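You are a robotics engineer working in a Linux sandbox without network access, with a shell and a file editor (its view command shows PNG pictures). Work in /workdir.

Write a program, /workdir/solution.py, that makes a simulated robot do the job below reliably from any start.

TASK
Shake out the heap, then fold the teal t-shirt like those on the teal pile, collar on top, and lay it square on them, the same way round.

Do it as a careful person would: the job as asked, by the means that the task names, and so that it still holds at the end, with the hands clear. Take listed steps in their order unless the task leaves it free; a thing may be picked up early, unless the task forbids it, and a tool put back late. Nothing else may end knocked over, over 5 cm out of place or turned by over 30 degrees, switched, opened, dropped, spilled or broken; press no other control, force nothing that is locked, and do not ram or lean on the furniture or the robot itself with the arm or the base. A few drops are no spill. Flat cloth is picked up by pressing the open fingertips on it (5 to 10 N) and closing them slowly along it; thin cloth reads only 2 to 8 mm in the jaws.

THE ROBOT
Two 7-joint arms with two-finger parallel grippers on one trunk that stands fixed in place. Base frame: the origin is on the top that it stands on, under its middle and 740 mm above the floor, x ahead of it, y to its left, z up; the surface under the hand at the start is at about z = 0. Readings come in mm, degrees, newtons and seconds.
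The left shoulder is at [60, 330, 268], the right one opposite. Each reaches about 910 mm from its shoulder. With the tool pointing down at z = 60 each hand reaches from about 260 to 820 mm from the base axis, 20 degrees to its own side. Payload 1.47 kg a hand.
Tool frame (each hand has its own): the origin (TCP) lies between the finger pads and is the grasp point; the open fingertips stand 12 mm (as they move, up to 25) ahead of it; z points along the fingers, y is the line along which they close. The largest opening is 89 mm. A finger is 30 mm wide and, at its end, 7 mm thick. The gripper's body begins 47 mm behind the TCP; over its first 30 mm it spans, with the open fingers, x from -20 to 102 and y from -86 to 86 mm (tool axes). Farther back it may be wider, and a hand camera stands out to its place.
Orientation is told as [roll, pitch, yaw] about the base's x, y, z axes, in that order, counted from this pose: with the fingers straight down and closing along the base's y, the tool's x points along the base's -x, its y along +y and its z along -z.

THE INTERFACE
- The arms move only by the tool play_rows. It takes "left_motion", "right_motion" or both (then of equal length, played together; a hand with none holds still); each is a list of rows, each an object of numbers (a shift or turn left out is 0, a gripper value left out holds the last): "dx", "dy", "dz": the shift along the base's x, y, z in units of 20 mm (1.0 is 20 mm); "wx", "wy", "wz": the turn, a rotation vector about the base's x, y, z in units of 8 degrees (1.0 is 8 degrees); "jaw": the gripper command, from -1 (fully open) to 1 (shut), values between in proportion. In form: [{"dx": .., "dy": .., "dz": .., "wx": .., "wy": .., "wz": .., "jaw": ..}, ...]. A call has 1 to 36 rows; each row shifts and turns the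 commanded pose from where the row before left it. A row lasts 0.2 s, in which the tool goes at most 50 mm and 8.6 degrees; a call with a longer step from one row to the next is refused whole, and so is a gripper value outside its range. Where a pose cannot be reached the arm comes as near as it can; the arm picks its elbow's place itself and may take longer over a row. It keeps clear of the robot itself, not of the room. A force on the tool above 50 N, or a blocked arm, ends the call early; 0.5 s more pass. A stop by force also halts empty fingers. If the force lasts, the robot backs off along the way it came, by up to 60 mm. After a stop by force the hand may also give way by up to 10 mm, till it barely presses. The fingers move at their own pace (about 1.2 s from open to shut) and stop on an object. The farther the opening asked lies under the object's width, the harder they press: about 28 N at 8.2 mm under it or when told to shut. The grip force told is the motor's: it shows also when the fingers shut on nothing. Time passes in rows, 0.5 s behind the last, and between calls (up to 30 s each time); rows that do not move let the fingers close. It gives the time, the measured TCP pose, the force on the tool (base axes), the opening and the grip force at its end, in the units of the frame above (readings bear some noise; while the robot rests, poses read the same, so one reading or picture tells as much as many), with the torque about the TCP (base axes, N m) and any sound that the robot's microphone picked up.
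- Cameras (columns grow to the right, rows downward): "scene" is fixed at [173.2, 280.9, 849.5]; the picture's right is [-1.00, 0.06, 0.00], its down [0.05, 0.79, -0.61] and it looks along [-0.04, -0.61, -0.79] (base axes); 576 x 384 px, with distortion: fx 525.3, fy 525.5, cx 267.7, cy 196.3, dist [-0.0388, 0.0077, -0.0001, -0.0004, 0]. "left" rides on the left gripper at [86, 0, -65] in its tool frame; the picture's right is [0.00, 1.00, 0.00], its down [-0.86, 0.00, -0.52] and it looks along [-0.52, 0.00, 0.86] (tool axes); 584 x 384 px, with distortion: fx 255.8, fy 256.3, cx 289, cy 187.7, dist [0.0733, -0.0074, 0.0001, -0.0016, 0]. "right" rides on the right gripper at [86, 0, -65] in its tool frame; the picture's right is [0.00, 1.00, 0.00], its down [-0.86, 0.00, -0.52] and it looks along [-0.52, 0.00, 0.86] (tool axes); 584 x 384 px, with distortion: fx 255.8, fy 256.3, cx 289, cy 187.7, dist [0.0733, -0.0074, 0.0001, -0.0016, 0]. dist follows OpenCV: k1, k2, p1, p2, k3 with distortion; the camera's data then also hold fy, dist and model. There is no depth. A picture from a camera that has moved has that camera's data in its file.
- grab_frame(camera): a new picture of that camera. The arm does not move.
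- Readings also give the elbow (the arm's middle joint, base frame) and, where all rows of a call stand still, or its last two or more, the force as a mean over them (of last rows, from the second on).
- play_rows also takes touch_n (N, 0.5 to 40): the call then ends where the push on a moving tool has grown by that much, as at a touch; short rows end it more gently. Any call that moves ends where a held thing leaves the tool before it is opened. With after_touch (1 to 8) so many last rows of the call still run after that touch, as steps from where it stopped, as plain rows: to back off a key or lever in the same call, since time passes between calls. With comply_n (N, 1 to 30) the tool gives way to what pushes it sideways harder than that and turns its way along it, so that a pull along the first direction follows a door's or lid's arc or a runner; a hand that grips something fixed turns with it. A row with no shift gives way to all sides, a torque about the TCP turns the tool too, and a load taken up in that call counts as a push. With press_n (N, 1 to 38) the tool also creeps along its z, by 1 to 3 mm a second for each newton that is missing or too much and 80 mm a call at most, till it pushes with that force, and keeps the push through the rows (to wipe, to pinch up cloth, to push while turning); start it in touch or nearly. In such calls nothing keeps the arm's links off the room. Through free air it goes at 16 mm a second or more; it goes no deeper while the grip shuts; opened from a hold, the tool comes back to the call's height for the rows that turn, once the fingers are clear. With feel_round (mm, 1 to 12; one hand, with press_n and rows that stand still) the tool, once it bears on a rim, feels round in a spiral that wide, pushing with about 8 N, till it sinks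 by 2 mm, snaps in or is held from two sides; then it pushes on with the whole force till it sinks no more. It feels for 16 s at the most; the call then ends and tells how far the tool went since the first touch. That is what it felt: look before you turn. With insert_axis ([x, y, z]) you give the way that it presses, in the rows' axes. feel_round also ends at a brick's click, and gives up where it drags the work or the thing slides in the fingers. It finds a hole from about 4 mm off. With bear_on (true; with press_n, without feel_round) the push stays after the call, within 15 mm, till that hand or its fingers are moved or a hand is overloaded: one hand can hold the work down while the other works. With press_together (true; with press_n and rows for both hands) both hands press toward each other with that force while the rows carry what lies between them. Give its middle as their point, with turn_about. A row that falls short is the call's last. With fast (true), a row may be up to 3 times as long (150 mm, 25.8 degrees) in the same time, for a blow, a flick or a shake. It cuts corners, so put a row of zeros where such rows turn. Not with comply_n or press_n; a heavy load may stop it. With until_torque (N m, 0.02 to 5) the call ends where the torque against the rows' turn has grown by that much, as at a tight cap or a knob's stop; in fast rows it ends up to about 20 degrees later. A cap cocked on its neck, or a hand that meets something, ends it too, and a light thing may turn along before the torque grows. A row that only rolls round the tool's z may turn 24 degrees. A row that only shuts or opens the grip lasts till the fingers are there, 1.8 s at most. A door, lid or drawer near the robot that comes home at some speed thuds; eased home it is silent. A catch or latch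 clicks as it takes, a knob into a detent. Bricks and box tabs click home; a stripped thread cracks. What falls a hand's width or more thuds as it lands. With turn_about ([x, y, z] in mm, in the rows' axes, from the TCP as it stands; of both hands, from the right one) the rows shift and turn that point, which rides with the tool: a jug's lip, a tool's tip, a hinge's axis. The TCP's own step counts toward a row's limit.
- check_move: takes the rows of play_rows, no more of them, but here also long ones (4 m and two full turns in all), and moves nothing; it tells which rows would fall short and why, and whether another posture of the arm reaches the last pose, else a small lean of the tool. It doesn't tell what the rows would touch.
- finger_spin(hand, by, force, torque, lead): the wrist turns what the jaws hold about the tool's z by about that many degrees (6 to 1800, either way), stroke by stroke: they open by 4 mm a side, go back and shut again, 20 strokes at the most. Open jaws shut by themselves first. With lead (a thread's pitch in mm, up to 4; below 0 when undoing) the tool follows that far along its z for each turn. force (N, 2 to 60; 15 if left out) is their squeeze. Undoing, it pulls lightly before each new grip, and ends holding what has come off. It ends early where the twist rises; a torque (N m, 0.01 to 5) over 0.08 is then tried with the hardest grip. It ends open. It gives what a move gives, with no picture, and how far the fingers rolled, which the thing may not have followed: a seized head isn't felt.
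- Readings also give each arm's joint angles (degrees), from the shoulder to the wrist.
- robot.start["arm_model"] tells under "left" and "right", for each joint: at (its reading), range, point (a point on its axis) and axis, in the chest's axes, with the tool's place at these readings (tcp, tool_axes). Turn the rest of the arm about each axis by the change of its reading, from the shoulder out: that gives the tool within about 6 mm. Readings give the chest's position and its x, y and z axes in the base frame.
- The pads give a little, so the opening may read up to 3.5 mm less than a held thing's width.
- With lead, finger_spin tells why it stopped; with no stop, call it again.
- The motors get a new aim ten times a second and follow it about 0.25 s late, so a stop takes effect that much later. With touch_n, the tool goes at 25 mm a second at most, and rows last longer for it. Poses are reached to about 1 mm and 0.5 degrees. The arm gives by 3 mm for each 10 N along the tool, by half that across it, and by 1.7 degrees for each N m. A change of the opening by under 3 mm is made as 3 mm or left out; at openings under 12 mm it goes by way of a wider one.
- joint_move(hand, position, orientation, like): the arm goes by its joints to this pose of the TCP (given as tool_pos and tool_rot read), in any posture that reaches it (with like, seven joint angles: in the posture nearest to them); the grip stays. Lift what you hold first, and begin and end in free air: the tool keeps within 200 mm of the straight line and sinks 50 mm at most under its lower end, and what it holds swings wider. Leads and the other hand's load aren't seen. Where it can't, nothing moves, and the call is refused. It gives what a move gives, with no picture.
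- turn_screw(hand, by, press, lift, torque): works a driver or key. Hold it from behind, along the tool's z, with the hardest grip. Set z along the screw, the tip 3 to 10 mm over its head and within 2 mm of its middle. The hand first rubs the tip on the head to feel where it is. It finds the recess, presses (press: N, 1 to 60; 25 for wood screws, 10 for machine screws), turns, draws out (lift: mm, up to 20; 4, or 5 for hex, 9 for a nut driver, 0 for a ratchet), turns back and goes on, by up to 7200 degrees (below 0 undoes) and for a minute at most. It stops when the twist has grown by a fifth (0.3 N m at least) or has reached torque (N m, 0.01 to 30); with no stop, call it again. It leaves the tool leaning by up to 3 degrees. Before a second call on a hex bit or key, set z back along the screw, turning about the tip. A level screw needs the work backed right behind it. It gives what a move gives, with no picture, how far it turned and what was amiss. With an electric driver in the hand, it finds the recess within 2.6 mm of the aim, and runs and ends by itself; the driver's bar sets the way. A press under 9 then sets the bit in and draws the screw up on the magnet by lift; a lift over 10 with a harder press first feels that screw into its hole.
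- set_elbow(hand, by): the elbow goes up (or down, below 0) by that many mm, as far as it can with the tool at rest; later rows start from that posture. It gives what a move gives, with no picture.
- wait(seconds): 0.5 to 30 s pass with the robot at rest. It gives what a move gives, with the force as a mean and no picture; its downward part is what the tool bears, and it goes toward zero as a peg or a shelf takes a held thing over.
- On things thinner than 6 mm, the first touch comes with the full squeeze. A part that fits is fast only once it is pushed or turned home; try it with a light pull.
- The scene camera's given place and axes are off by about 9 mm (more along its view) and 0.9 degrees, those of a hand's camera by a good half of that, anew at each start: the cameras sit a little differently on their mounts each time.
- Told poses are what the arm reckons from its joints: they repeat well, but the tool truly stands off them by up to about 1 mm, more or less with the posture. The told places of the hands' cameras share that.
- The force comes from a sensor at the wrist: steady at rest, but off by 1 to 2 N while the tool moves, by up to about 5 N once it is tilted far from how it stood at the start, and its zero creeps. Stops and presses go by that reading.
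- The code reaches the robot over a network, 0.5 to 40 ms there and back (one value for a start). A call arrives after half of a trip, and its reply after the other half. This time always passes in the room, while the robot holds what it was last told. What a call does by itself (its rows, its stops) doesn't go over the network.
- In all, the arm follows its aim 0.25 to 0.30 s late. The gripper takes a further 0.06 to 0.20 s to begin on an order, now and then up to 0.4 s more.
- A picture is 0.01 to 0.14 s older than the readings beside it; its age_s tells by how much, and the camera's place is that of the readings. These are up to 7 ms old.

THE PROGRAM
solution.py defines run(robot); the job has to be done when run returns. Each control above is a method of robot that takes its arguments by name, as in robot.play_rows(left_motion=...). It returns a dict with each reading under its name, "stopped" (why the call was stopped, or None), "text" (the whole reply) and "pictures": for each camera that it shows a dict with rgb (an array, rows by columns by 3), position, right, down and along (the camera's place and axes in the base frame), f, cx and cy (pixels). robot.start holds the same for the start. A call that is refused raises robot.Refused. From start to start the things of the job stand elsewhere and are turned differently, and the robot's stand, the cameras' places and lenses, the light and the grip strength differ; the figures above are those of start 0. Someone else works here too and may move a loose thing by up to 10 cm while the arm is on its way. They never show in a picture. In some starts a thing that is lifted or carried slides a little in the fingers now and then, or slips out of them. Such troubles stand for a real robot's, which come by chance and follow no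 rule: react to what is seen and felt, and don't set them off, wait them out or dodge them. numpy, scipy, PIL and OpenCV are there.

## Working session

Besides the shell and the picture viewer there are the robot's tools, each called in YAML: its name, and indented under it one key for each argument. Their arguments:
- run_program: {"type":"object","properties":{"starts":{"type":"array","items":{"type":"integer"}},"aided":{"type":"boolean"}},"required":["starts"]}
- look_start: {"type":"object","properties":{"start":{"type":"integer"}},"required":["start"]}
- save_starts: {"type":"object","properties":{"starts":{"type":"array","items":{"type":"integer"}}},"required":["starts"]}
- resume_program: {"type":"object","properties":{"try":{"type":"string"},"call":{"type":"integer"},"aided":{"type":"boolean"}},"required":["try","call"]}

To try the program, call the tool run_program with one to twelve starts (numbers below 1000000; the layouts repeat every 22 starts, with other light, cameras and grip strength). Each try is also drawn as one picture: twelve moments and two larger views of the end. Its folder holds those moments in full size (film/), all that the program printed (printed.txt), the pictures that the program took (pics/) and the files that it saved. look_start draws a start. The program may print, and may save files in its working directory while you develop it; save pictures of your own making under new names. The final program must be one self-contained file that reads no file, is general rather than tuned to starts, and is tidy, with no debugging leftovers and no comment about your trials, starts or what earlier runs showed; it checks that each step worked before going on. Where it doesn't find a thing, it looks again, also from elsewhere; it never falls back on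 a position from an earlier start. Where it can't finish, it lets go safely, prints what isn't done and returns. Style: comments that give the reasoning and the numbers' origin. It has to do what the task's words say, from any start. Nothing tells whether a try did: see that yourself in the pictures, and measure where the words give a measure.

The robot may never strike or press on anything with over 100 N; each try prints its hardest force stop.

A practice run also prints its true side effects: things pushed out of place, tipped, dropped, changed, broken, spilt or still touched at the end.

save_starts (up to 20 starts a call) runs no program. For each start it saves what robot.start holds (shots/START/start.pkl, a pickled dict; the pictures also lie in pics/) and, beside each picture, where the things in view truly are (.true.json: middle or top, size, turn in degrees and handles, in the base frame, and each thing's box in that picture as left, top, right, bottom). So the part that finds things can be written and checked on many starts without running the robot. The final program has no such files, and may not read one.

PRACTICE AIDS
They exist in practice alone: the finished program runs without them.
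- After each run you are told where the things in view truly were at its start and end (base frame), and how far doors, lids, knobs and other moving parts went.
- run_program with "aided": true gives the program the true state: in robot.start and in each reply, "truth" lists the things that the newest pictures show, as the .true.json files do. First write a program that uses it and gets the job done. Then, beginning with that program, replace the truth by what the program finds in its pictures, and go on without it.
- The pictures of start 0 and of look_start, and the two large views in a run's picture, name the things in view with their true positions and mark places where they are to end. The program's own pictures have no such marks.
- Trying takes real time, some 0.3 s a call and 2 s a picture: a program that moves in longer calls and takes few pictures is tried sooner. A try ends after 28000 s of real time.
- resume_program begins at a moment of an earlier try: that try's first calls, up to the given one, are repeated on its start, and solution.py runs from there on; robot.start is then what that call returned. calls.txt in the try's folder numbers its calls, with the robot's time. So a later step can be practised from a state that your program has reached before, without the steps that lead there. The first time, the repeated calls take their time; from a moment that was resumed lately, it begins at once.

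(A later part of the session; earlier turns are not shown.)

```bash
cd /workdir/dev; cat c_shape.py
```

```text
from b_view import *

# The flat shirt in its own axes: u across from the middle, v down from the neck's two points.
NECK, SHOULDER, CUFF_TOP, CUFF_LOW, ARMPIT, HEM = np.array([[57, 0], [150, 46], [264, 113], [214, 211], [173, 198], [173, 468.0]])
LENGTH = HEM[1]
MIDDLE = np.array([0.0, 215.0])


def both_sides(half):
    half = np.array(half)
    return np.vstack([[0, 14], half, half[::-1] * [-1, 1]])


def along(polygon, step=8.0):
    """Evenly spaced points on a polygon's edge."""
    ring = np.vstack([polygon, polygon[:1]])
    run = np.r_[0, np.cumsum(norm(np.diff(ring, axis=0)))]
    marks = np.arange(0, run[-1], step)
    return np.c_[np.interp(marks, run, ring[:, 0]), np.interp(marks, run, ring[:, 1])]


SHIRT = both_sides([NECK, SHOULDER, CUFF_TOP, CUFF_LOW, ARMPIT, HEM])
BODY = both_sides([NECK, SHOULDER, ARMPIT, HEM])
EDGE = along(SHIRT, 6)


Spot = collections.namedtuple("Spot", "xy outward down sure")


class Sight:
    """What a picture from above shows of the shirt."""

    def __init__(self, mask, known, print_):
        self.mask, self.known, self.print_, self.printed = mask, known, print_, len(print_) * CELL ** 2
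        self.area = mask.sum() * CELL ** 2
        self.field = inside_by(mask)
        self.sure = inside_by(known)

    def drawn_in(self, xy, depth):
        """The nearest place that lies so deep within the outline."""
        deep = places(self.field >= depth)
        return xy if read(self.field, xy)[0] >= depth or not len(deep) else deep[norm(deep - xy).argmin()]

    def peak(self, guess, direction):
        """The point near a guess where the outline peaks in a direction, or None."""
        ring = outline(self.mask)
        near = ring[norm(ring - guess) < 45]
        if not len(near):
            return None
        tip = near[(near @ direction).argmax()]
        flanks = ring[np.abs(norm(ring - tip) - 26) < 4]
        return tip if ((tip - flanks) @ direction).min() > 3 and read(self.sure, tip)[0] > 10 else None

    def corners(self):
        """The outline's corners: tip, outward direction and sharpness (0 at a straight edge, 1 at a right angle)."""
        ring, cloth = outline(self.mask), places(self.mask)
        filled = 0
        for radius in (11, 22):
            round_ = cv2.getStructuringElement(cv2.MORPH_ELLIPSE, (2 * radius + 1,) * 2).astype(np.float32)
            filled = filled + read(cv2.filter2D(self.mask.astype(np.float32), -1, round_ / round_.sum()), ring) / 2
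        sharp = 4 * (0.53 - filled)
        peaks = (sharp == ndi.maximum_filter1d(sharp, 25, mode="wrap")) & (sharp > 0.2) & (read(self.sure, ring) > 10)
        return [(tip, unit(tip - cloth[norm(cloth - tip) < 40].mean(0)), s) for tip, s in zip(ring[peaks], sharp[peaks])]


class Lie:
    """How the shirt lies: flat but for one straight fold."""

    def __init__(self, turn, offset, x, y, facing):
        self.numbers = np.array([turn, offset, x, y, facing], float)
        self.turn, self.offset, self.origin, self.frame = rotation(turn), offset, np.array([x, y]), rotation(facing)
        self.match = 0.0

    def beyond(self, uv):
        """Shirt points in the fold's axes: how far from it (below 0 on the flap), how far along it."""
        return (np.atleast_2d(uv) - MIDDLE) @ self.turn.T + [self.offset, 0]

    def place(self, uv):
        q = self.beyond(uv)
        return np.c_[np.abs(q[:, 0]), q[:, 1]] @ self.frame.T + self.origin

    def direction(self, uv, step):
        """On the table, the direction of a step from a shirt point."""
        return unit(self.place(uv + unit(step))[0] - self.place(uv)[0])

    def covered(self, uv):
        """How deep each point lies within the part on the fold's other side."""
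        twins = (self.beyond(uv) * [-1, 1] - [self.offset, 0]) @ self.turn + MIDDLE
        return np.array([cv2.pointPolygonTest(SHIRT.astype(np.float32), (u, v), True) for u, v in twins.tolist()])

    def crease(self):
        """The fold's two ends as shirt points, the left one first."""
        q = self.beyond(EDGE)
        on = np.abs(q[:, 0]) < max(q[:, 0].min(), 0) + 14
        return EDGE[on][[q[on, 1].argmax(), q[on, 1].argmin()]]

    def mask(self):
        q = self.beyond(SHIRT)
        far = (MAP_X - self.origin[0]) * self.frame[0, 0] + (MAP_Y - self.origin[1]) * self.frame[1, 0] > 0
        return far & (drawn(cells(q @ self.frame.T + self.origin)) | drawn(cells(q * [-1, 1] @ self.frame.T + self.origin)))

    def refined(self, sight):
        lie = self
        for scale in (12, 5):
            bare = EDGE[(lie.covered(EDGE) < 0) & (read(sight.sure, lie.place(EDGE)) > 6)]
            crease = np.c_[np.zeros(30), np.linspace(*lie.beyond(lie.crease())[:, 1], 30)]
            crease = crease[read(sight.sure, crease @ lie.frame.T + lie.origin) > 6]
            start = lie.numbers

            def miss(numbers):
                trial = Lie(*numbers)
                points = np.vstack([trial.place(bare), crease @ trial.frame.T + trial.origin])
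                return np.r_[read(sight.field, points), [0.2, 0.1, 0.1, 0.1, 1.0] * (numbers - start)]

            lie = Lie(*least_squares(miss, start, loss="cauchy", f_scale=scale, x_scale=[1, 4, 4, 4, 1], max_nfev=30).x)
        model = lie.mask()
        lie.match = (model & sight.mask & sight.known).sum() / max(1, ((model | sight.mask) & sight.known).sum())
        return lie

    def spot(self, sight, uv):
        """Where a shirt point lies and whether the outline near it bears that out; None if it doesn't lie free."""
        centre, near = self.place(uv)[0], EDGE[norm(EDGE - uv) < 110]
        points = self.place(near)
        points = points[(self.covered(near) < 0) & (read(sight.sure, points) > 4)] - centre
        if self.covered(uv)[0] > -22 or read(sight.sure, centre)[0] < 15 or len(points) < 0.3 * len(near):
            return None

        def miss(move):
            return read(sight.field, points @ rotation(move[2]).T + centre + move[:2])

        move = np.zeros(3)
        for scale in (10, 3):
            move = least_squares(lambda m: np.r_[miss(m), [0.1, 0.1, 0.25] * m], move, loss="cauchy", f_scale=scale).x
        agree = np.sum(np.abs(miss(move)) < 6) / max(len(points), 0.6 * len(near))
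        sure = agree > 0.65 and norm(move[:2]) < 50 and abs(move[2]) < 25
        xy = sight.drawn_in(centre + sure * move[:2], 17)
        note("spot", np.array(uv), xy, move, agree)
        across, down = (rotation(sure * move[2]) @ self.direction(uv, step) for step in ([np.sign(uv[0]), 0], [0, 1]))
        return Spot(xy, across, down, sure) if norm(xy - centre) < 70 else None


def fold_through(left, right):
    """The turn and offset of the lie whose fold runs through the shirt points that the two hands held."""
    turn = 90 - heading(left - right)
    offset = ((MIDDLE - left) @ rotation(turn).T)[0]
    return (turn, offset) if offset >= 0 else (-turn, -offset)


class Matcher:
    STEP, DEEP, WIDE = 8.0, 68, 84

    def __init__(self):
        lies, excess, due = [], [], []
        for turn in range(0, 360, 5):
            for offset in range(0, 290, 10):
                lie = Lie(turn, offset, 0, 0, 0)
                ends = lie.beyond(lie.crease())
                if np.ptp(ends[:, 1]) > 180 and ends[:, 0].min() < 14:
                    mid = ends[:, 1].mean()
                    whole, body = (self.raster(lie.beyond(p) - [0, mid]) for p in (SHIRT, BODY))
                    lies.append((turn, offset, mid, np.ptp(ends[:, 1])))
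                    due.append(0.5 * (whole + body))
                    excess.append(1 - whole - due[-1])
        self.lies, self.excess, self.due = np.array(lies), np.array(excess, np.float32), np.array(due, np.float32)

    def raster(self, q):
        fine = drawn(q / (self.STEP / 2) + [2 * self.DEEP - 0.5, self.WIDE - 0.5], (4 * self.DEEP, 2 * self.WIDE))
        fine = fine[2 * self.DEEP:] | fine[:2 * self.DEEP][::-1]
        return fine.reshape(self.DEEP, 2, self.WIDE, 2).mean((1, 3), dtype=np.float32).ravel()

    def fit(self, sight, left, right, expected=None):
        """The lie that best explains a sight, with its fold near the line between these two points."""
        origin, facing = (left + right) / 2, heading(left - right) - 90
        b, a = np.meshgrid(np.arange(-7, self.DEEP + 7) + 0.5, np.arange(-8, self.WIDE + 8) - self.WIDE / 2 + 0.5, indexing="ij")
        grid = self.STEP * np.c_[b.ravel(), a.ravel()] @ rotation(facing).T + origin
        seen, known = (read(ndi.uniform_filter(m.astype(np.float32), 4), grid).reshape(b.shape).astype(np.float32)
                       for m in (sight.mask & sight.known, sight.known))
        shifts = np.array(list(itertools.product(range(15), range(17))))
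        seen_at, known_at = (np.array([m[i:i + self.DEEP, j:j + self.WIDE].ravel() for i, j in shifts]) for m in (seen, known))
        shifts = self.STEP * (shifts - [7, 8])
        cost = self.excess @ seen_at.T + self.due @ known_at.T + (seen.sum() - seen_at.sum(1))
        cost += (norm(shifts) / 10) ** 2 + ((self.lies[:, 3:] - norm(left - right) - 45) / 15) ** 2
        if expected:
            cost += (wrap(self.lies[:, :1] - expected[0]) / 2) ** 2 + ((self.lies[:, 1:2] - expected[1]) / 6) ** 2
        found = []
        for _ in range(1 if expected else 3):
            k, s = np.unravel_index(cost.argmin(), cost.shape)
            turn, offset, mid, _ = self.lies[k]
            found.append(Lie(turn, offset, *(origin + rotation(facing) @ (shifts[s] - [0, mid])), facing).refined(sight))
            cost[np.abs(wrap(self.lies[:, 0] - turn)) <= 20] = np.inf
        return max(found, key=lambda lie: lie.match)


class Block:
    """A folded shirt's rectangle: its middle, the heading toward its collar, and its length and width."""

    def __init__(self, middle, toward_collar, size):
        self.middle, self.heading, self.size = np.array(middle, float), toward_collar, np.array(size, float)
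        self.frame = rotation(toward_collar)

    def point(self, ahead, aside):
        return self.middle + self.frame @ [ahead, aside]

    def local(self, xy):
        return (xy - self.middle) @ self.frame

    def outside(self, xy):
        """How far points lie outside the rectangle, below 0 within it."""
        return (np.abs(self.local(xy)) - self.size / 2).max(-1)

    def corners(self, margin=0.0):
        return np.array([[1, 1], [1, -1], [-1, -1], [-1, 1]]) * (self.size / 2 + margin) @ self.frame.T + self.middle

    def mask(self, margin):
        return drawn(cells(self.corners(margin)))

    def moved(self, shift, turn=0.0):
        return Block(self.middle + shift, self.heading + turn, self.size)

    def __repr__(self):
        return f"<{np.round(self.middle)} {self.heading:.1f} {np.round(self.size)}>"


class Folded(Block):
    """The rectangle that a picture shows, how well the cloth fills it, and where the print lies on it."""

    def __init__(self, mask, print_, about):
        cloth, ring = places(mask), outline(mask)
        angles = about + np.arange(-45, 45, 0.5)
        boxes = [np.percentile(cloth[::5] @ rotation(a), [1.5, 98.5], axis=0) for a in angles]
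        best = np.argmin([(high - low).prod() for low, high in boxes])
        low, high = np.percentile(cloth @ rotation(angles[best]), [1.5, 98.5], axis=0)
        super().__init__(rotation(angles[best]) @ (low + high) / 2, angles[best], (high - low) / 0.97)
        self.filled = len(cloth) * CELL ** 2 / self.size.prod()
        self.sticks_out = self.outside(ring).max()
        self.gear = self.local(print_.mean(0)) if len(print_) > 400 else None

    def __repr__(self):
        return Block.__repr__(self) + f" fill {self.filled:.2f} out {self.sticks_out:.0f} gear {self.gear}"


def stacked(mask, shirt, pile):
    """Where the folded shirt and the pile under it lie, from the outline that they share.

    The shirt's guess is good to a few mm and degrees, the pile's much less so.
    """
    ring = outline(mask)[::6]

    def blocks(n):
        return shirt.moved(n[:2], n[2]), pile.moved(n[3:5], n[5])

    def miss(n):
        shared = np.min([block.outside(ring) for block in blocks(n)], axis=0)
        return np.r_[np.sign(shared) * np.sqrt(np.log1p((shared / 5) ** 2)), n / [2, 2, 2.5, 12, 12, 5]]

    beside = 2 * (places(mask).mean(0) - shirt.middle) + shirt.middle - pile.middle
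    fits = [least_squares(miss, [0, 0, 0, *shift, turn]) for shift in ([0, 0], beside) for turn in (-12, 0, 12)]
    return blocks(min(fits, key=lambda fit: fit.cost).x)
```

```bash
cd /workdir/dev; cat d_cell.py
```

```text
from c_shape import *

PILE_SIZE, PILE_GEAR, PILE_TOP = np.array([222.0, 197.0]), np.array([-45.0, 19.0]), 41.0


def looking_down(p, yaw):
    """The hand's camera looks 31 degrees off the fingers, so this lean sets it straight down."""
    return Pose(p, yaw, -31 * way(yaw))


def ready(hand):
    return Pose([300, 270 * SIDE[hand], 290], 90 * SIDE[hand])


def aside(hand):
    return Pose([330, 400 * SIDE[hand], 400], 90 * SIDE[hand], (0, -20 * SIDE[hand]))


def overhead(hand):
    return looking_down([280, 170 * SIDE[hand], 530], 90 * SIDE[hand])


def approach(pose):
    return [pose.back(130), pose]


def gears(plan):
    """The middles of the yellow gears that show on teal cloth."""
    return [places(gear).mean(0) for gear in patches(yellow(plan) & shirts(plan), 1500)]


class Grip:
    """Where to pinch, along which heading the jaws shut, by how many degrees that may be off, from what opening,
    and how high the cloth's bed lies."""

    def __init__(self, xy, across, play, opening=56.0, level=0.0):
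        self.xy, self.across, self.play, self.opening, self.level = np.array(xy, float), across, play, opening, level


class Cell:
    """The work place, and the looks and grips that all steps use."""

    def __init__(self, robot):
        self.robot, self.arms = robot, Arms(robot)
        self.mount = {h: np.zeros(6) for h in HANDS}
        self.far, self.pile = None, None
        self.held = []

    def picture(self, hand):
        reply = self.robot.grab_frame(camera=hand)
        note("look", reply["pictures"][hand], reply.get("truth"), self.mount[hand])
        return reply["pictures"][hand]

    def look(self, hand):
        return View(self.picture(hand), self.mount[hand])

    def survey(self):
        arms, points = self.arms, []
        arms.swing("right", ready("right").but(by=[0, -100, 100]))
        for hand in HANDS:
            s, pictures = SIDE[hand], [self.robot.start["pictures"][hand]]
            arms.swing(hand, looking_down([380, 160 * s, 420], 30 * s))
            pictures.append(self.picture(hand))
            for pose in (Pose([330, 20 * s, 380], 90 * s, (20, -31 * s)), overhead(hand), looking_down([380, 100 * s, 420], 150 * s)):
                arms.go({hand: pose})
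                pictures.append(self.picture(hand))
            self.mount[hand], shared = mount_error(pictures)
            points.append(shared)
            arms.go({hand: ready(hand).but(by=[0, 60 * s, 60])})
        x, _, z = np.vstack(points).T
        feet = (x - 0.57 * z)[(z > 15) & (z < 270) & (x > 380)]
        self.far = np.median(feet)
        note("survey", self.mount["left"], self.mount["right"], self.far, len(feet))

    def pile_view(self, shift=(0, 0)):
        above = np.array([260.0, -520.0]) if self.pile is None else np.maximum(self.pile.middle, [200, -540])
        yaw = -270 if above[1] < -390 else -90
        above[1] = min(above[1], -440) if yaw == -270 else above[1]
        goal = looking_down(at(above + shift + 40 * way(yaw), 380), yaw)
        on_the_way = [looking_down([330, -400, 390], -190)] if abs(self.arms.pose["right"].yaw - yaw) > 130 else []
        self.arms.go({"right": on_the_way + [goal]}, {"right": OPEN})
        return self.look("right")

    def find_pile(self):
        for shift in ((0, 0), (70, 80), (0, 120)):
            plan = self.pile_view(shift).plan(PILE_TOP - 3)
            cloth = shirts(plan)
            field = inside_by(cloth)
            guesses = [Block(gear - rotation(angle) @ PILE_GEAR, angle, PILE_SIZE) for gear in gears(plan)
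                       if gear[1] < -200 or self.pile and norm(gear - self.pile.middle) < 120 for angle in range(-180, 180, 3)]
            scores = [np.mean(np.exp(-(read(field, along(guess.corners())) / 14) ** 2)) for guess in guesses]
            if scores and max(scores) > 0.4:
                guess = guesses[np.argmax(scores)]
                mask = patches(cloth & guess.mask(22), 0)[0]
                self.pile = Folded(mask, places(yellow(plan) & mask), guess.heading)
                note("pile", self.pile, max(scores))
                return
        raise Trouble("the pile isn't seen")

    def sight(self, hand, level, unsure=None):
        """The shirt as a hand sees it from where it is."""
        view = self.look(hand)
        plan = view.plan(level)
        known = (MAP_X < self.far + 12) & ~self.pile.mask(14) & (plan.sum(2) > 0)
        shown = known.copy()
        other = self.arms.pose[OTHER[hand]]
        for centre, radius in zip(other.points(BALLS[:, :3]), BALLS[:, 3]):
            if centre[2] < view.at[2] - 100:
                scale = view.at[2] / (view.at[2] - centre[2])
                known &= ~disc(view.at + scale * (centre - view.at), 1.25 * scale * radius)
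        found = patches(shirts(plan * shown[..., None]), 6000)
        if not found:
            return None
        print_ = places(yellow(plan) & ndi.binary_erosion(found[0], iterations=3))
        return Sight(found[0], known if unsure is None else known & ~unsure, print_)

    def roomy(self, pose, opening):
        """Whether the gripper's body clears the table and the leaflets."""
        wide = 44 + opening / 2
        x, _, z = pose.points([[-20, wide, -47], [-20, -wide, -47], [20, wide, -47], [20, -wide, -47], [102, 30, -47],
                               [102, -30, -47], [15, opening / 2 + 8, 22], [-15, opening / 2 + 8, 22],
                               [15, -opening / 2 - 8, 22], [-15, -opening / 2 - 8, 22]]).T
        return z[:6].min() > 14 and (x - 0.57 * np.maximum(z, 0)).max() < self.far - 5

    def pinch_poses(self, hand, grip, yaw_wanted):
        """The tool poses for a grip with their costs, the most natural first."""
        foot, found = self.arms.foot[hand], []
        reach = norm(grip.xy - foot)
        for half, off, tilt in itertools.product(range(-4, 5), np.unique(grip.play * np.linspace(-1, 1, 5)),
                                                 (0, 12, -12, 22, -22, 32, -32)):
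            yaw, lean = grip.across - 90 + 180 * half + off, np.radians(abs(tilt))
            pose = Pose(at(grip.xy, 10 + 21 * np.cos(lean) + 15 * np.sin(lean)), yaw, tilt * way(yaw))
            if abs(self.arms.wound(hand, pose)) > 158:
                continue
            wrist = norm(pose.back(269).p[:2] - foot)
            if 185 < wrist < 720 and wrist > min(reach - 30, 330) and self.roomy(pose, grip.opening):
                cost = abs(yaw - yaw_wanted) / 70 + abs(off) / 20 + abs(tilt) / 14 + max(0, 225 - wrist) / 15
                found.append((cost, pose.but(by=grip.level * UP)))
        return sorted(found, key=lambda option: option[0])

    def plan_pinch(self, grips, yaws, then):
        """Poses for the grips from which the paths that then(poses) gives can be gone, or None."""
        options = [self.pinch_poses(h, g, yaws[h])[:24] for h, g in grips.items()]
        patience = 100
        for choice in sorted(itertools.product(*options), key=lambda c: sum(cost for cost, _ in c)):
            poses = dict(self.arms.pose, **{h: pose for h, (_, pose) in zip(grips, choice)})
            if hands_apart(*poses.values()) < 15:
                continue
            after = then(poses)
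            verdict = self.arms.can({h: (approach(poses[h]) if h in grips else [poses[h]] * 2) + after[h] for h in after})
            if verdict:
                return {h: poses[h] for h in grips}
            patience -= 1 if verdict is None else 20
            if patience <= 0:
                break
        note("no plan", [(h, g.xy, round(g.across), len(o)) for (h, g), o in zip(grips.items(), options)])
        return None

    def pinch(self, poses, grips):
        note("pinch", poses)
        self.arms.go({h: approach(p) for h, p in poses.items()}, {h: grips[h].opening for h in poses})
        self.arms.play({h: [{}, {}, {"jaw": 1}, {}] for h in poses}, press_n=5)
        self.held += list(poses)
        self.check_grips()

    def check_grips(self):
        empty = [h for h in self.held if self.arms.gap(h) < 1.2]
        if empty:
            raise Trouble(f"the {empty[0]} hand holds no cloth")

    def let_go(self, hands, opening=48.0):
        self.arms.fingers({h: max(opening, self.arms.gap(h)) for h in hands})
        self.held = [h for h in self.held if h not in hands]

    def withdraw(self, goals):
        """Takes empty hands up and out of the work to these poses."""
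        arms = self.arms
        goals = {h: goal for h, goal in goals.items() if norm(arms.pose[h].p - goal.p) > 5}
        if not goals:
            return
        between_hands = arms.pose["left"].p - arms.pose["right"].p
        apart = unit(between_hands) * max(0, 250 - norm(between_hands)) / 2
        for out in (90, 35):
            raised = {h: arms.pose[h].back(out if arms.pose[h].p[2] < 200 else 0) for h in goals}
            clear = {h: raised[h].but(by=SIDE[h] * apart) for h in goals}
            paths = {h: [raised[h], clear[h], clear[h].toward(goal, 0.5).but(z=max(220, arms.pose[h].p[2])), goal]
                     for h, goal in goals.items()}
            if arms.can(paths) and arms.move(paths, dict.fromkeys(goals, OPEN)):
                break
        else:
            for h in sorted(goals, key=lambda h: norm(arms.pose[h].p[:2] - arms.foot[h])):
                outward = at(unit(arms.pose[h].p[:2] - arms.foot[h]), 0)
                for step in (120 * UP, 90 * outward + 90 * UP, 90 * outward + 30 * UP, 40 * UP):
                    if arms.pose[h].p[2] < 130 and arms.can({h: arms.pose[h].but(by=step)}):
                        arms.move({h: arms.pose[h].but(by=step)})
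                if not arms.swing(h, ready(h)):
                    raise Trouble(f"the {h} arm can't get clear")
            arms.go(goals)
        for hand in goals:
            arms.untwist(hand)
```

```bash
cd /workdir/dev; sed -n 1,290p e_job.py
```

```text
from d_cell import *

HANG_Z = 535.0
GEAR = np.array([0.0, 162.0])
HALF_V = 240.0
STRIP, PACKET = np.array([463.0, 184.0]), np.array([232.0, 205.0])
HEM_HOLD, SHOULDER_HOLD = np.array([150.0, LENGTH - 20]), np.array([125.0, 52.0])
STRIP_GEAR, PACKET_GEAR = np.array([84.0, 9.0]), np.array([-42.0, 14.0])
FOLD_HOLDS = np.array([[105, 40], [91, LENGTH - 20]])
ROUNDS = 12
LENIENT = 1.7

Laid = collections.namedtuple("Laid", "ends pleats expected span")


def corner_grip(corner):
    tip, outward, _ = corner
    return Grip(tip - 15 * outward, heading(outward) + 90, 40, 50)


class Job(Cell):
    def __init__(self, robot):
        super().__init__(robot)
        self.matcher = Matcher()
        self.towel_home = None
        self.laid = self.sides_folded = None
        self.face_up = False
        self.guesses = 0
        self.rounds = 0

    # ---- the towel
    def find_towel(self, near):
        """The towel's middle, looked for from above that place first."""
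        for y in (near[1], 0, 350):
            self.withdraw({"left": looking_down([280, np.clip(y, 170, 400), 530], 90), "right": ready("right")})
            found = patches(orange(self.look("left").plan(25.0)) & (MAP_X < self.far + 15) & (MAP_X > 60), 5000)
            if found:
                return places(found[0]).mean(0)
        raise Trouble("the towel isn't seen")

    def move_towel(self, source, goal):
        """Carries the towel without turning it; says whether the fingers had got hold of it."""
        arms, grasp = self.arms, Pose(at(source, 36), 90)
        arms.go({"left": [grasp.but(z=200), grasp.but(z=90), grasp]}, {"left": OPEN})
        arms.fingers({"left": 0})
        caught = arms.gap("left") > 1.2
        if caught:
            ends = [grasp.but(p=at(p - [30, 0], 130)) for p in (source, goal)]
            if not arms.move({"left": ends + [grasp.but(p=at(goal, 70)), grasp.but(p=at(goal, 42))]}):
                note("towel move ended early")
        arms.fingers({"left": OPEN})
        return caught

    def clear_towel(self):
        parking, place, carried = np.array([self.far - 130, 460]), (0, 0), False
        for _ in range(5):
            place = self.find_towel(place)
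            note("towel", place)
            if place[1] > 400:
                return
            if not carried:
                self.towel_home = place
            carried |= self.move_towel(place, parking)
            place = parking
        raise Trouble("the towel is still in the way")

    def return_towel(self):
        place = (0, 460)
        for _ in range(5):
            place = self.find_towel(place)
            note("towel", place, self.towel_home)
            if norm(place - self.towel_home) < 28:
                return
            self.move_towel(place, self.towel_home)
            place = self.towel_home
        raise Trouble("the towel isn't back in its place")

    # ---- hanging and laying
    def shake(self):
        self.arms.play({h: [{"dz": -4}, {"dz": 4}] * 3 + [{}] for h in self.held}, fast=True)
        self.check_grips()

    def trail_path(self, hand, pose):
        s, x = SIDE[hand], min(300, self.far - 170)
        return [pose.back(60), Pose([x, 0.5 * pose.p[1], 330], 90 * s, (0, -10 * s)), Pose([x, -60 * s, 660], 90 * s, (0, -50 * s))]

    def trail(self):
        """Shakes the shirt by one hand and draws it out along the table."""
        arms, (hand,) = self.arms, self.held
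        s, x = SIDE[hand], min(300, self.far - 170)
        note("trail", hand)
        self.laid, self.face_up, self.guesses = None, False, 0
        self.withdraw({OTHER[hand]: aside(OTHER[hand])})
        arms.go({hand: self.trail_path(hand, arms.pose[hand])})
        self.shake()
        arms.go({hand: [Pose([x, -200 * s, 600], 90 * s, (0, -50 * s)), Pose([x, 60 * s, 440], 90 * s, (0, -35 * s)),
                        Pose([x, 310 * s, 150], 90 * s, (0, -15 * s))]})
        self.check_grips()

    def centre_y(self):
        return float(np.clip(self.pile.corners()[:, 1].max() + 250, 0, 25))

    def span(self):
        return norm(self.arms.pose["left"].p - self.arms.pose["right"].p)

    def hang_paths(self, poses):
        a, b = (poses[h].p[:2] for h in HANDS)
        span = max(norm(a - b), 245)
        paths = {h: [poses[h].back(70)] for h in HANDS}
        for s, z in ((0.25, 210), (0.65, 360), (1, HANG_Z)):
            middle = (1 - s) * (a + b) / 2 + s * np.array([self.far - 45, self.centre_y()])
            half = ((1 - s) * norm(a - b) + s * span) / 2 * way(90 + (1 - s) * wrap(heading(a - b) - 90))
            for h in HANDS:
                paths[h].append(poses[h].toward(Pose(poses[h].p, 90 * SIDE[h]), s).but(p=at(middle + SIDE[h] * half, z)))
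        return paths

    def hang(self):
        """Lifts the shirt by both hands, draws it taut and shakes it."""
        arms = self.arms
        arms.go(self.hang_paths(arms.pose))
        self.check_grips()
        apart = (610 - self.span()) / 2
        slack = arms.move({h: arms.pose[h].but(by=[0, SIDE[h] * apart, 0]) for h in HANDS}, step=5, touch_n=1.5)
        self.check_grips()
        if slack:
            raise Trouble("the shirt doesn't come taut")
        arms.go({h: arms.pose[h].but(by=[0, -SIDE[h] * 7, 0]) for h in HANDS})
        self.shake()

    def abreast(self, x, z, lean_x=0.0, widest=400.0):
        """Both hands on a line across the table, as far apart as they are, each leaning clear of its own column."""
        poses = {}
        for h in HANDS:
            xy = np.array([x, np.clip(self.centre_y() + SIDE[h] * self.span() / 2, -widest, widest)])
            lean = np.clip((250 - norm(xy - self.arms.foot[h])) / 4.5, 0, np.clip((self.span() - 250) / 4.5, 0, 25))
            poses[h] = Pose(at(xy, z), 90 * SIDE[h], (lean_x, SIDE[h] * lean))
        return poses

    def lay(self, points=None):
        """Lays the hanging shirt down toward the robot; points are the shirt points that the hands should hold."""
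        arms, span, start = self.arms, self.span(), self.far - 5
        expected, depth = None, 450 if span < 330 else 350
        if points and abs(span - norm(points["left"] - points["right"])) < 45:
            expected = fold_through(points["left"], points["right"])
            whole, body = (Lie(*expected, 0, 0, 0).beyond(part)[:, 0].max() for part in (SHIRT, BODY))
            depth = np.clip(start - 95, min(body + 30, whole), whole)
        for nearest in (90, 105, 130, 170, 220):
            end = max(nearest, start - depth - 5)
            pleats = max(0, depth + 5 - (start - end))
            marks = [self.abreast(start, depth + 25), self.abreast(end + 120, pleats + 160, widest=245),
                     self.abreast(end, pleats + 48, widest=200), self.abreast(end, 42, widest=200)]
            paths = {h: [mark[h] for mark in marks] for h in HANDS}
            if arms.can({h: p + [p[-1].back(35)] for h, p in paths.items()}):
                break
        else:
            raise Trouble("no room to lay the shirt down")
        note("lay", span, float(depth), float(end), float(pleats), expected is not None)
        arms.go(paths, step=36)
        self.check_grips()
        ends = [np.array([end - pleats - 12, self.centre_y() + SIDE[h] * span / 2]) for h in HANDS]
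        self.laid = Laid(ends, MAP_X < end + 35 if pleats > 30 else None, expected, span)
        self.face_up = not self.face_up

    def lay_lengthwise(self, points):
        """Lays the shirt down by one side. If the hands' distance belies the points, the hem's hand keeps its hold."""
        self.lay(points)
        self.let_go(HANDS if self.laid.expected else [min(HANDS, key=lambda h: points[h][1])])

    def look_down(self, level=5.0):
        hand = OTHER[self.held[0]] if self.held else "left"
        self.withdraw({hand: overhead(hand)} if self.held else {"left": overhead("left"), "right": ready("right")})
        return self.sight(hand, level, self.laid and self.laid.pleats)

    def put_down(self):
        """Lowers whatever the hands hold and lets go of it."""
        arms = self.arms
        low = {h: arms.pose[h].but(z=70) for h in self.held if arms.pose[h].p[2] > 140 and arms.gap(h) > 1.2}
        for pose in low.values():
            pose.p[0] = np.clip(pose.p[0], 240, self.far - 130)
            pose.p[1] = np.clip(pose.p[1], -200, 260)
            pose.lean *= 0
        if low and arms.can(low):
            arms.move(low)
        self.laid = None
        self.let_go(HANDS)
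        self.withdraw({h: ready(h) for h in HANDS})

    # ---- opening out
    def take_pair(self, grips):
        """Pinches with the free hand or with both, so that both hold the shirt; gives the hand of each grip, or None."""
        orders = [[OTHER[self.held[0]]]] if len(grips) == 1 else [HANDS, HANDS[::-1]]
        for hands in orders:
            order = dict(zip(hands, grips))
            xy = {h: order[h].xy if h in order else self.arms.pose[h].p[:2] for h in HANDS}
            turn = wrap(heading(xy["left"] - xy["right"]) - 90)
            if abs(turn) > 105 or norm(xy["left"] - xy["right"]) < 215:
                continue
            if len(order) == 2 and self.held:
                keeper = self.held[0]
                self.let_go([keeper])
                self.withdraw({keeper: ready(keeper)})
            poses = self.plan_pinch(order, {h: 90 * SIDE[h] + turn for h in order}, self.hang_paths)
            if poses:
                self.pinch(poses, order)
                return hands
        return None

    def judge_face(self, sight, lie):
        """The print tells which face is up; where pleats or the flap may hide it, the count of turns has to."""
        place = lie.place(GEAR)[0]
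        if lie.beyond(GEAR)[0, 0] > 0 and np.sum(norm(sight.print_ - place) < 65) * CELL ** 2 > 1600:
            self.face_up = True
        elif sight.printed < 200 and lie.covered(GEAR)[0] < 10 and read(sight.sure, place)[0] > 35:
            self.face_up = False

    def fold_grips(self, sight, lie, side):
        """The grips on the line where a side is to be folded under, or None unless the outline bears both out."""
        top, hem = (lie.spot(sight, uv) for uv in FOLD_HOLDS * [side, 1])
        if not (top and hem and hem.sure):
            return None
        from_neck = (FOLD_HOLDS[0] - NECK) @ [top.outward, top.down]
        neck = sight.peak(top.xy - from_neck, -top.down)
        if neck is None and not top.sure:
            return None
        xy = top.xy if neck is None else neck + from_neck
        if abs(norm(xy - hem.xy) - norm(FOLD_HOLDS[1] - FOLD_HOLDS[0])) > 35:
            return None
        return [Grip(p, heading(xy - hem.xy) + 90, 0) for p in (xy, hem.xy)]

    def take_side(self, sight, lie):
        """Takes the shirt by the hem and the shoulder of one side, to fold the sides under or to lay it more open."""
        far_side = max((1, -1), key=lambda s: lie.beyond([s * 100, 240])[0, 0])
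        lengthwise = lie.direction(np.array([far_side * 150, 240]), [far_side, 0])[0] > 0.75
        grips = lengthwise and self.fold_grips(sight, lie, far_side)
        hands = grips and self.take_pair(grips)
        if hands:
            note("hold", "fold" if self.face_up else "flip")
            self.hang()
            (self.fold_sides if self.face_up else self.lay_lengthwise)(dict(zip(hands, FOLD_HOLDS)))
            return True
        kept = lie.crease()[HANDS.index(self.held[0])] if self.held else None
        for side in (far_side, -far_side):
            by_hem = kept is not None and norm(kept - HEM_HOLD * [side, 1]) < 90
            if not by_hem and not (lengthwise and side == far_side):
                continue
            points = [SHOULDER_HOLD] if by_hem else [SHOULDER_HOLD, HEM_HOLD]
            spots = [lie.spot(sight, uv * [side, 1]) for uv in points]
            if all(spot and (spot.sure or self.laid.expected) for spot in spots):
                hands = self.take_pair([Grip(spot.xy, heading(spot.outward), 40) for spot in spots])
                if hands:
                    note("hold", "side", points, kept)
                    self.hang()
                    self.lay_lengthwise({hands[0]: SHOULDER_HOLD, OTHER[hands[0]]: HEM_HOLD})
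                    return True
        return False

    def take_hem(self, sight, lie):
        """Takes a shirt that was laid down by its sleeves by both hem corners; the hand at the surer one keeps it."""
        spots = [lie.spot(sight, HEM_HOLD * [side, 1]) for side in (1, -1)]
        if not (all(spots) and any(spot.sure and spot.down[0] > 0.8 for spot in spots)):
            return False
        hands = self.take_pair([Grip(spot.xy, heading(spot.down), 40) for spot in spots])
        if hands:
            note("hold", "hem")
            self.hang()
            self.lay()
            sure = {h: spot.sure for h, spot in zip(hands, spots)}
            self.let_go([min(HANDS, key=lambda h: 2 * sure[h] - self.arms.gap(h))])
        return bool(hands)

    def take_shoulder(self, sight):
        """With the shirt laid down by its hem and one corner still held, takes the shoulder of that side."""
        (keeper,), cloth = self.held, places(sight.mask)
        yoke = cloth[cloth[:, 0] > cloth[:, 0].max() - 120]
        y = (yoke[:, 1].mean() + self.arms.pose[keeper].p[1]) / 2 + 30 * SIDE[keeper]
        column = cloth[np.abs(cloth[:, 1] - y) < 6, 0]
        if not len(column) or not self.take_pair([Grip(sight.drawn_in(np.array([column.max() - 25, y]), 17), 90, 40)]):
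            return False
        note("hold", "shoulder")
        self.face_up = sight.printed > 800
        self.hang()
        self.lay_lengthwise({keeper: HEM_HOLD, OTHER[keeper]: SHOULDER_HOLD})
        return True

    def take_strip(self, sight, points):
        """Takes a strip that isn't neat by its far fold and lays it open again."""
        strip = Folded(sight.mask, sight.print_, 90)
        corners = [strip.point(*(strip.size / 2 - [32, 20]) * [SIDE[h], -1]) for h in HANDS]
        if abs(strip.size[0] - STRIP[0]) > 60 or not self.take_pair([Grip(sight.drawn_in(xy, 17), 0, 20) for xy in corners]):
            return False
```

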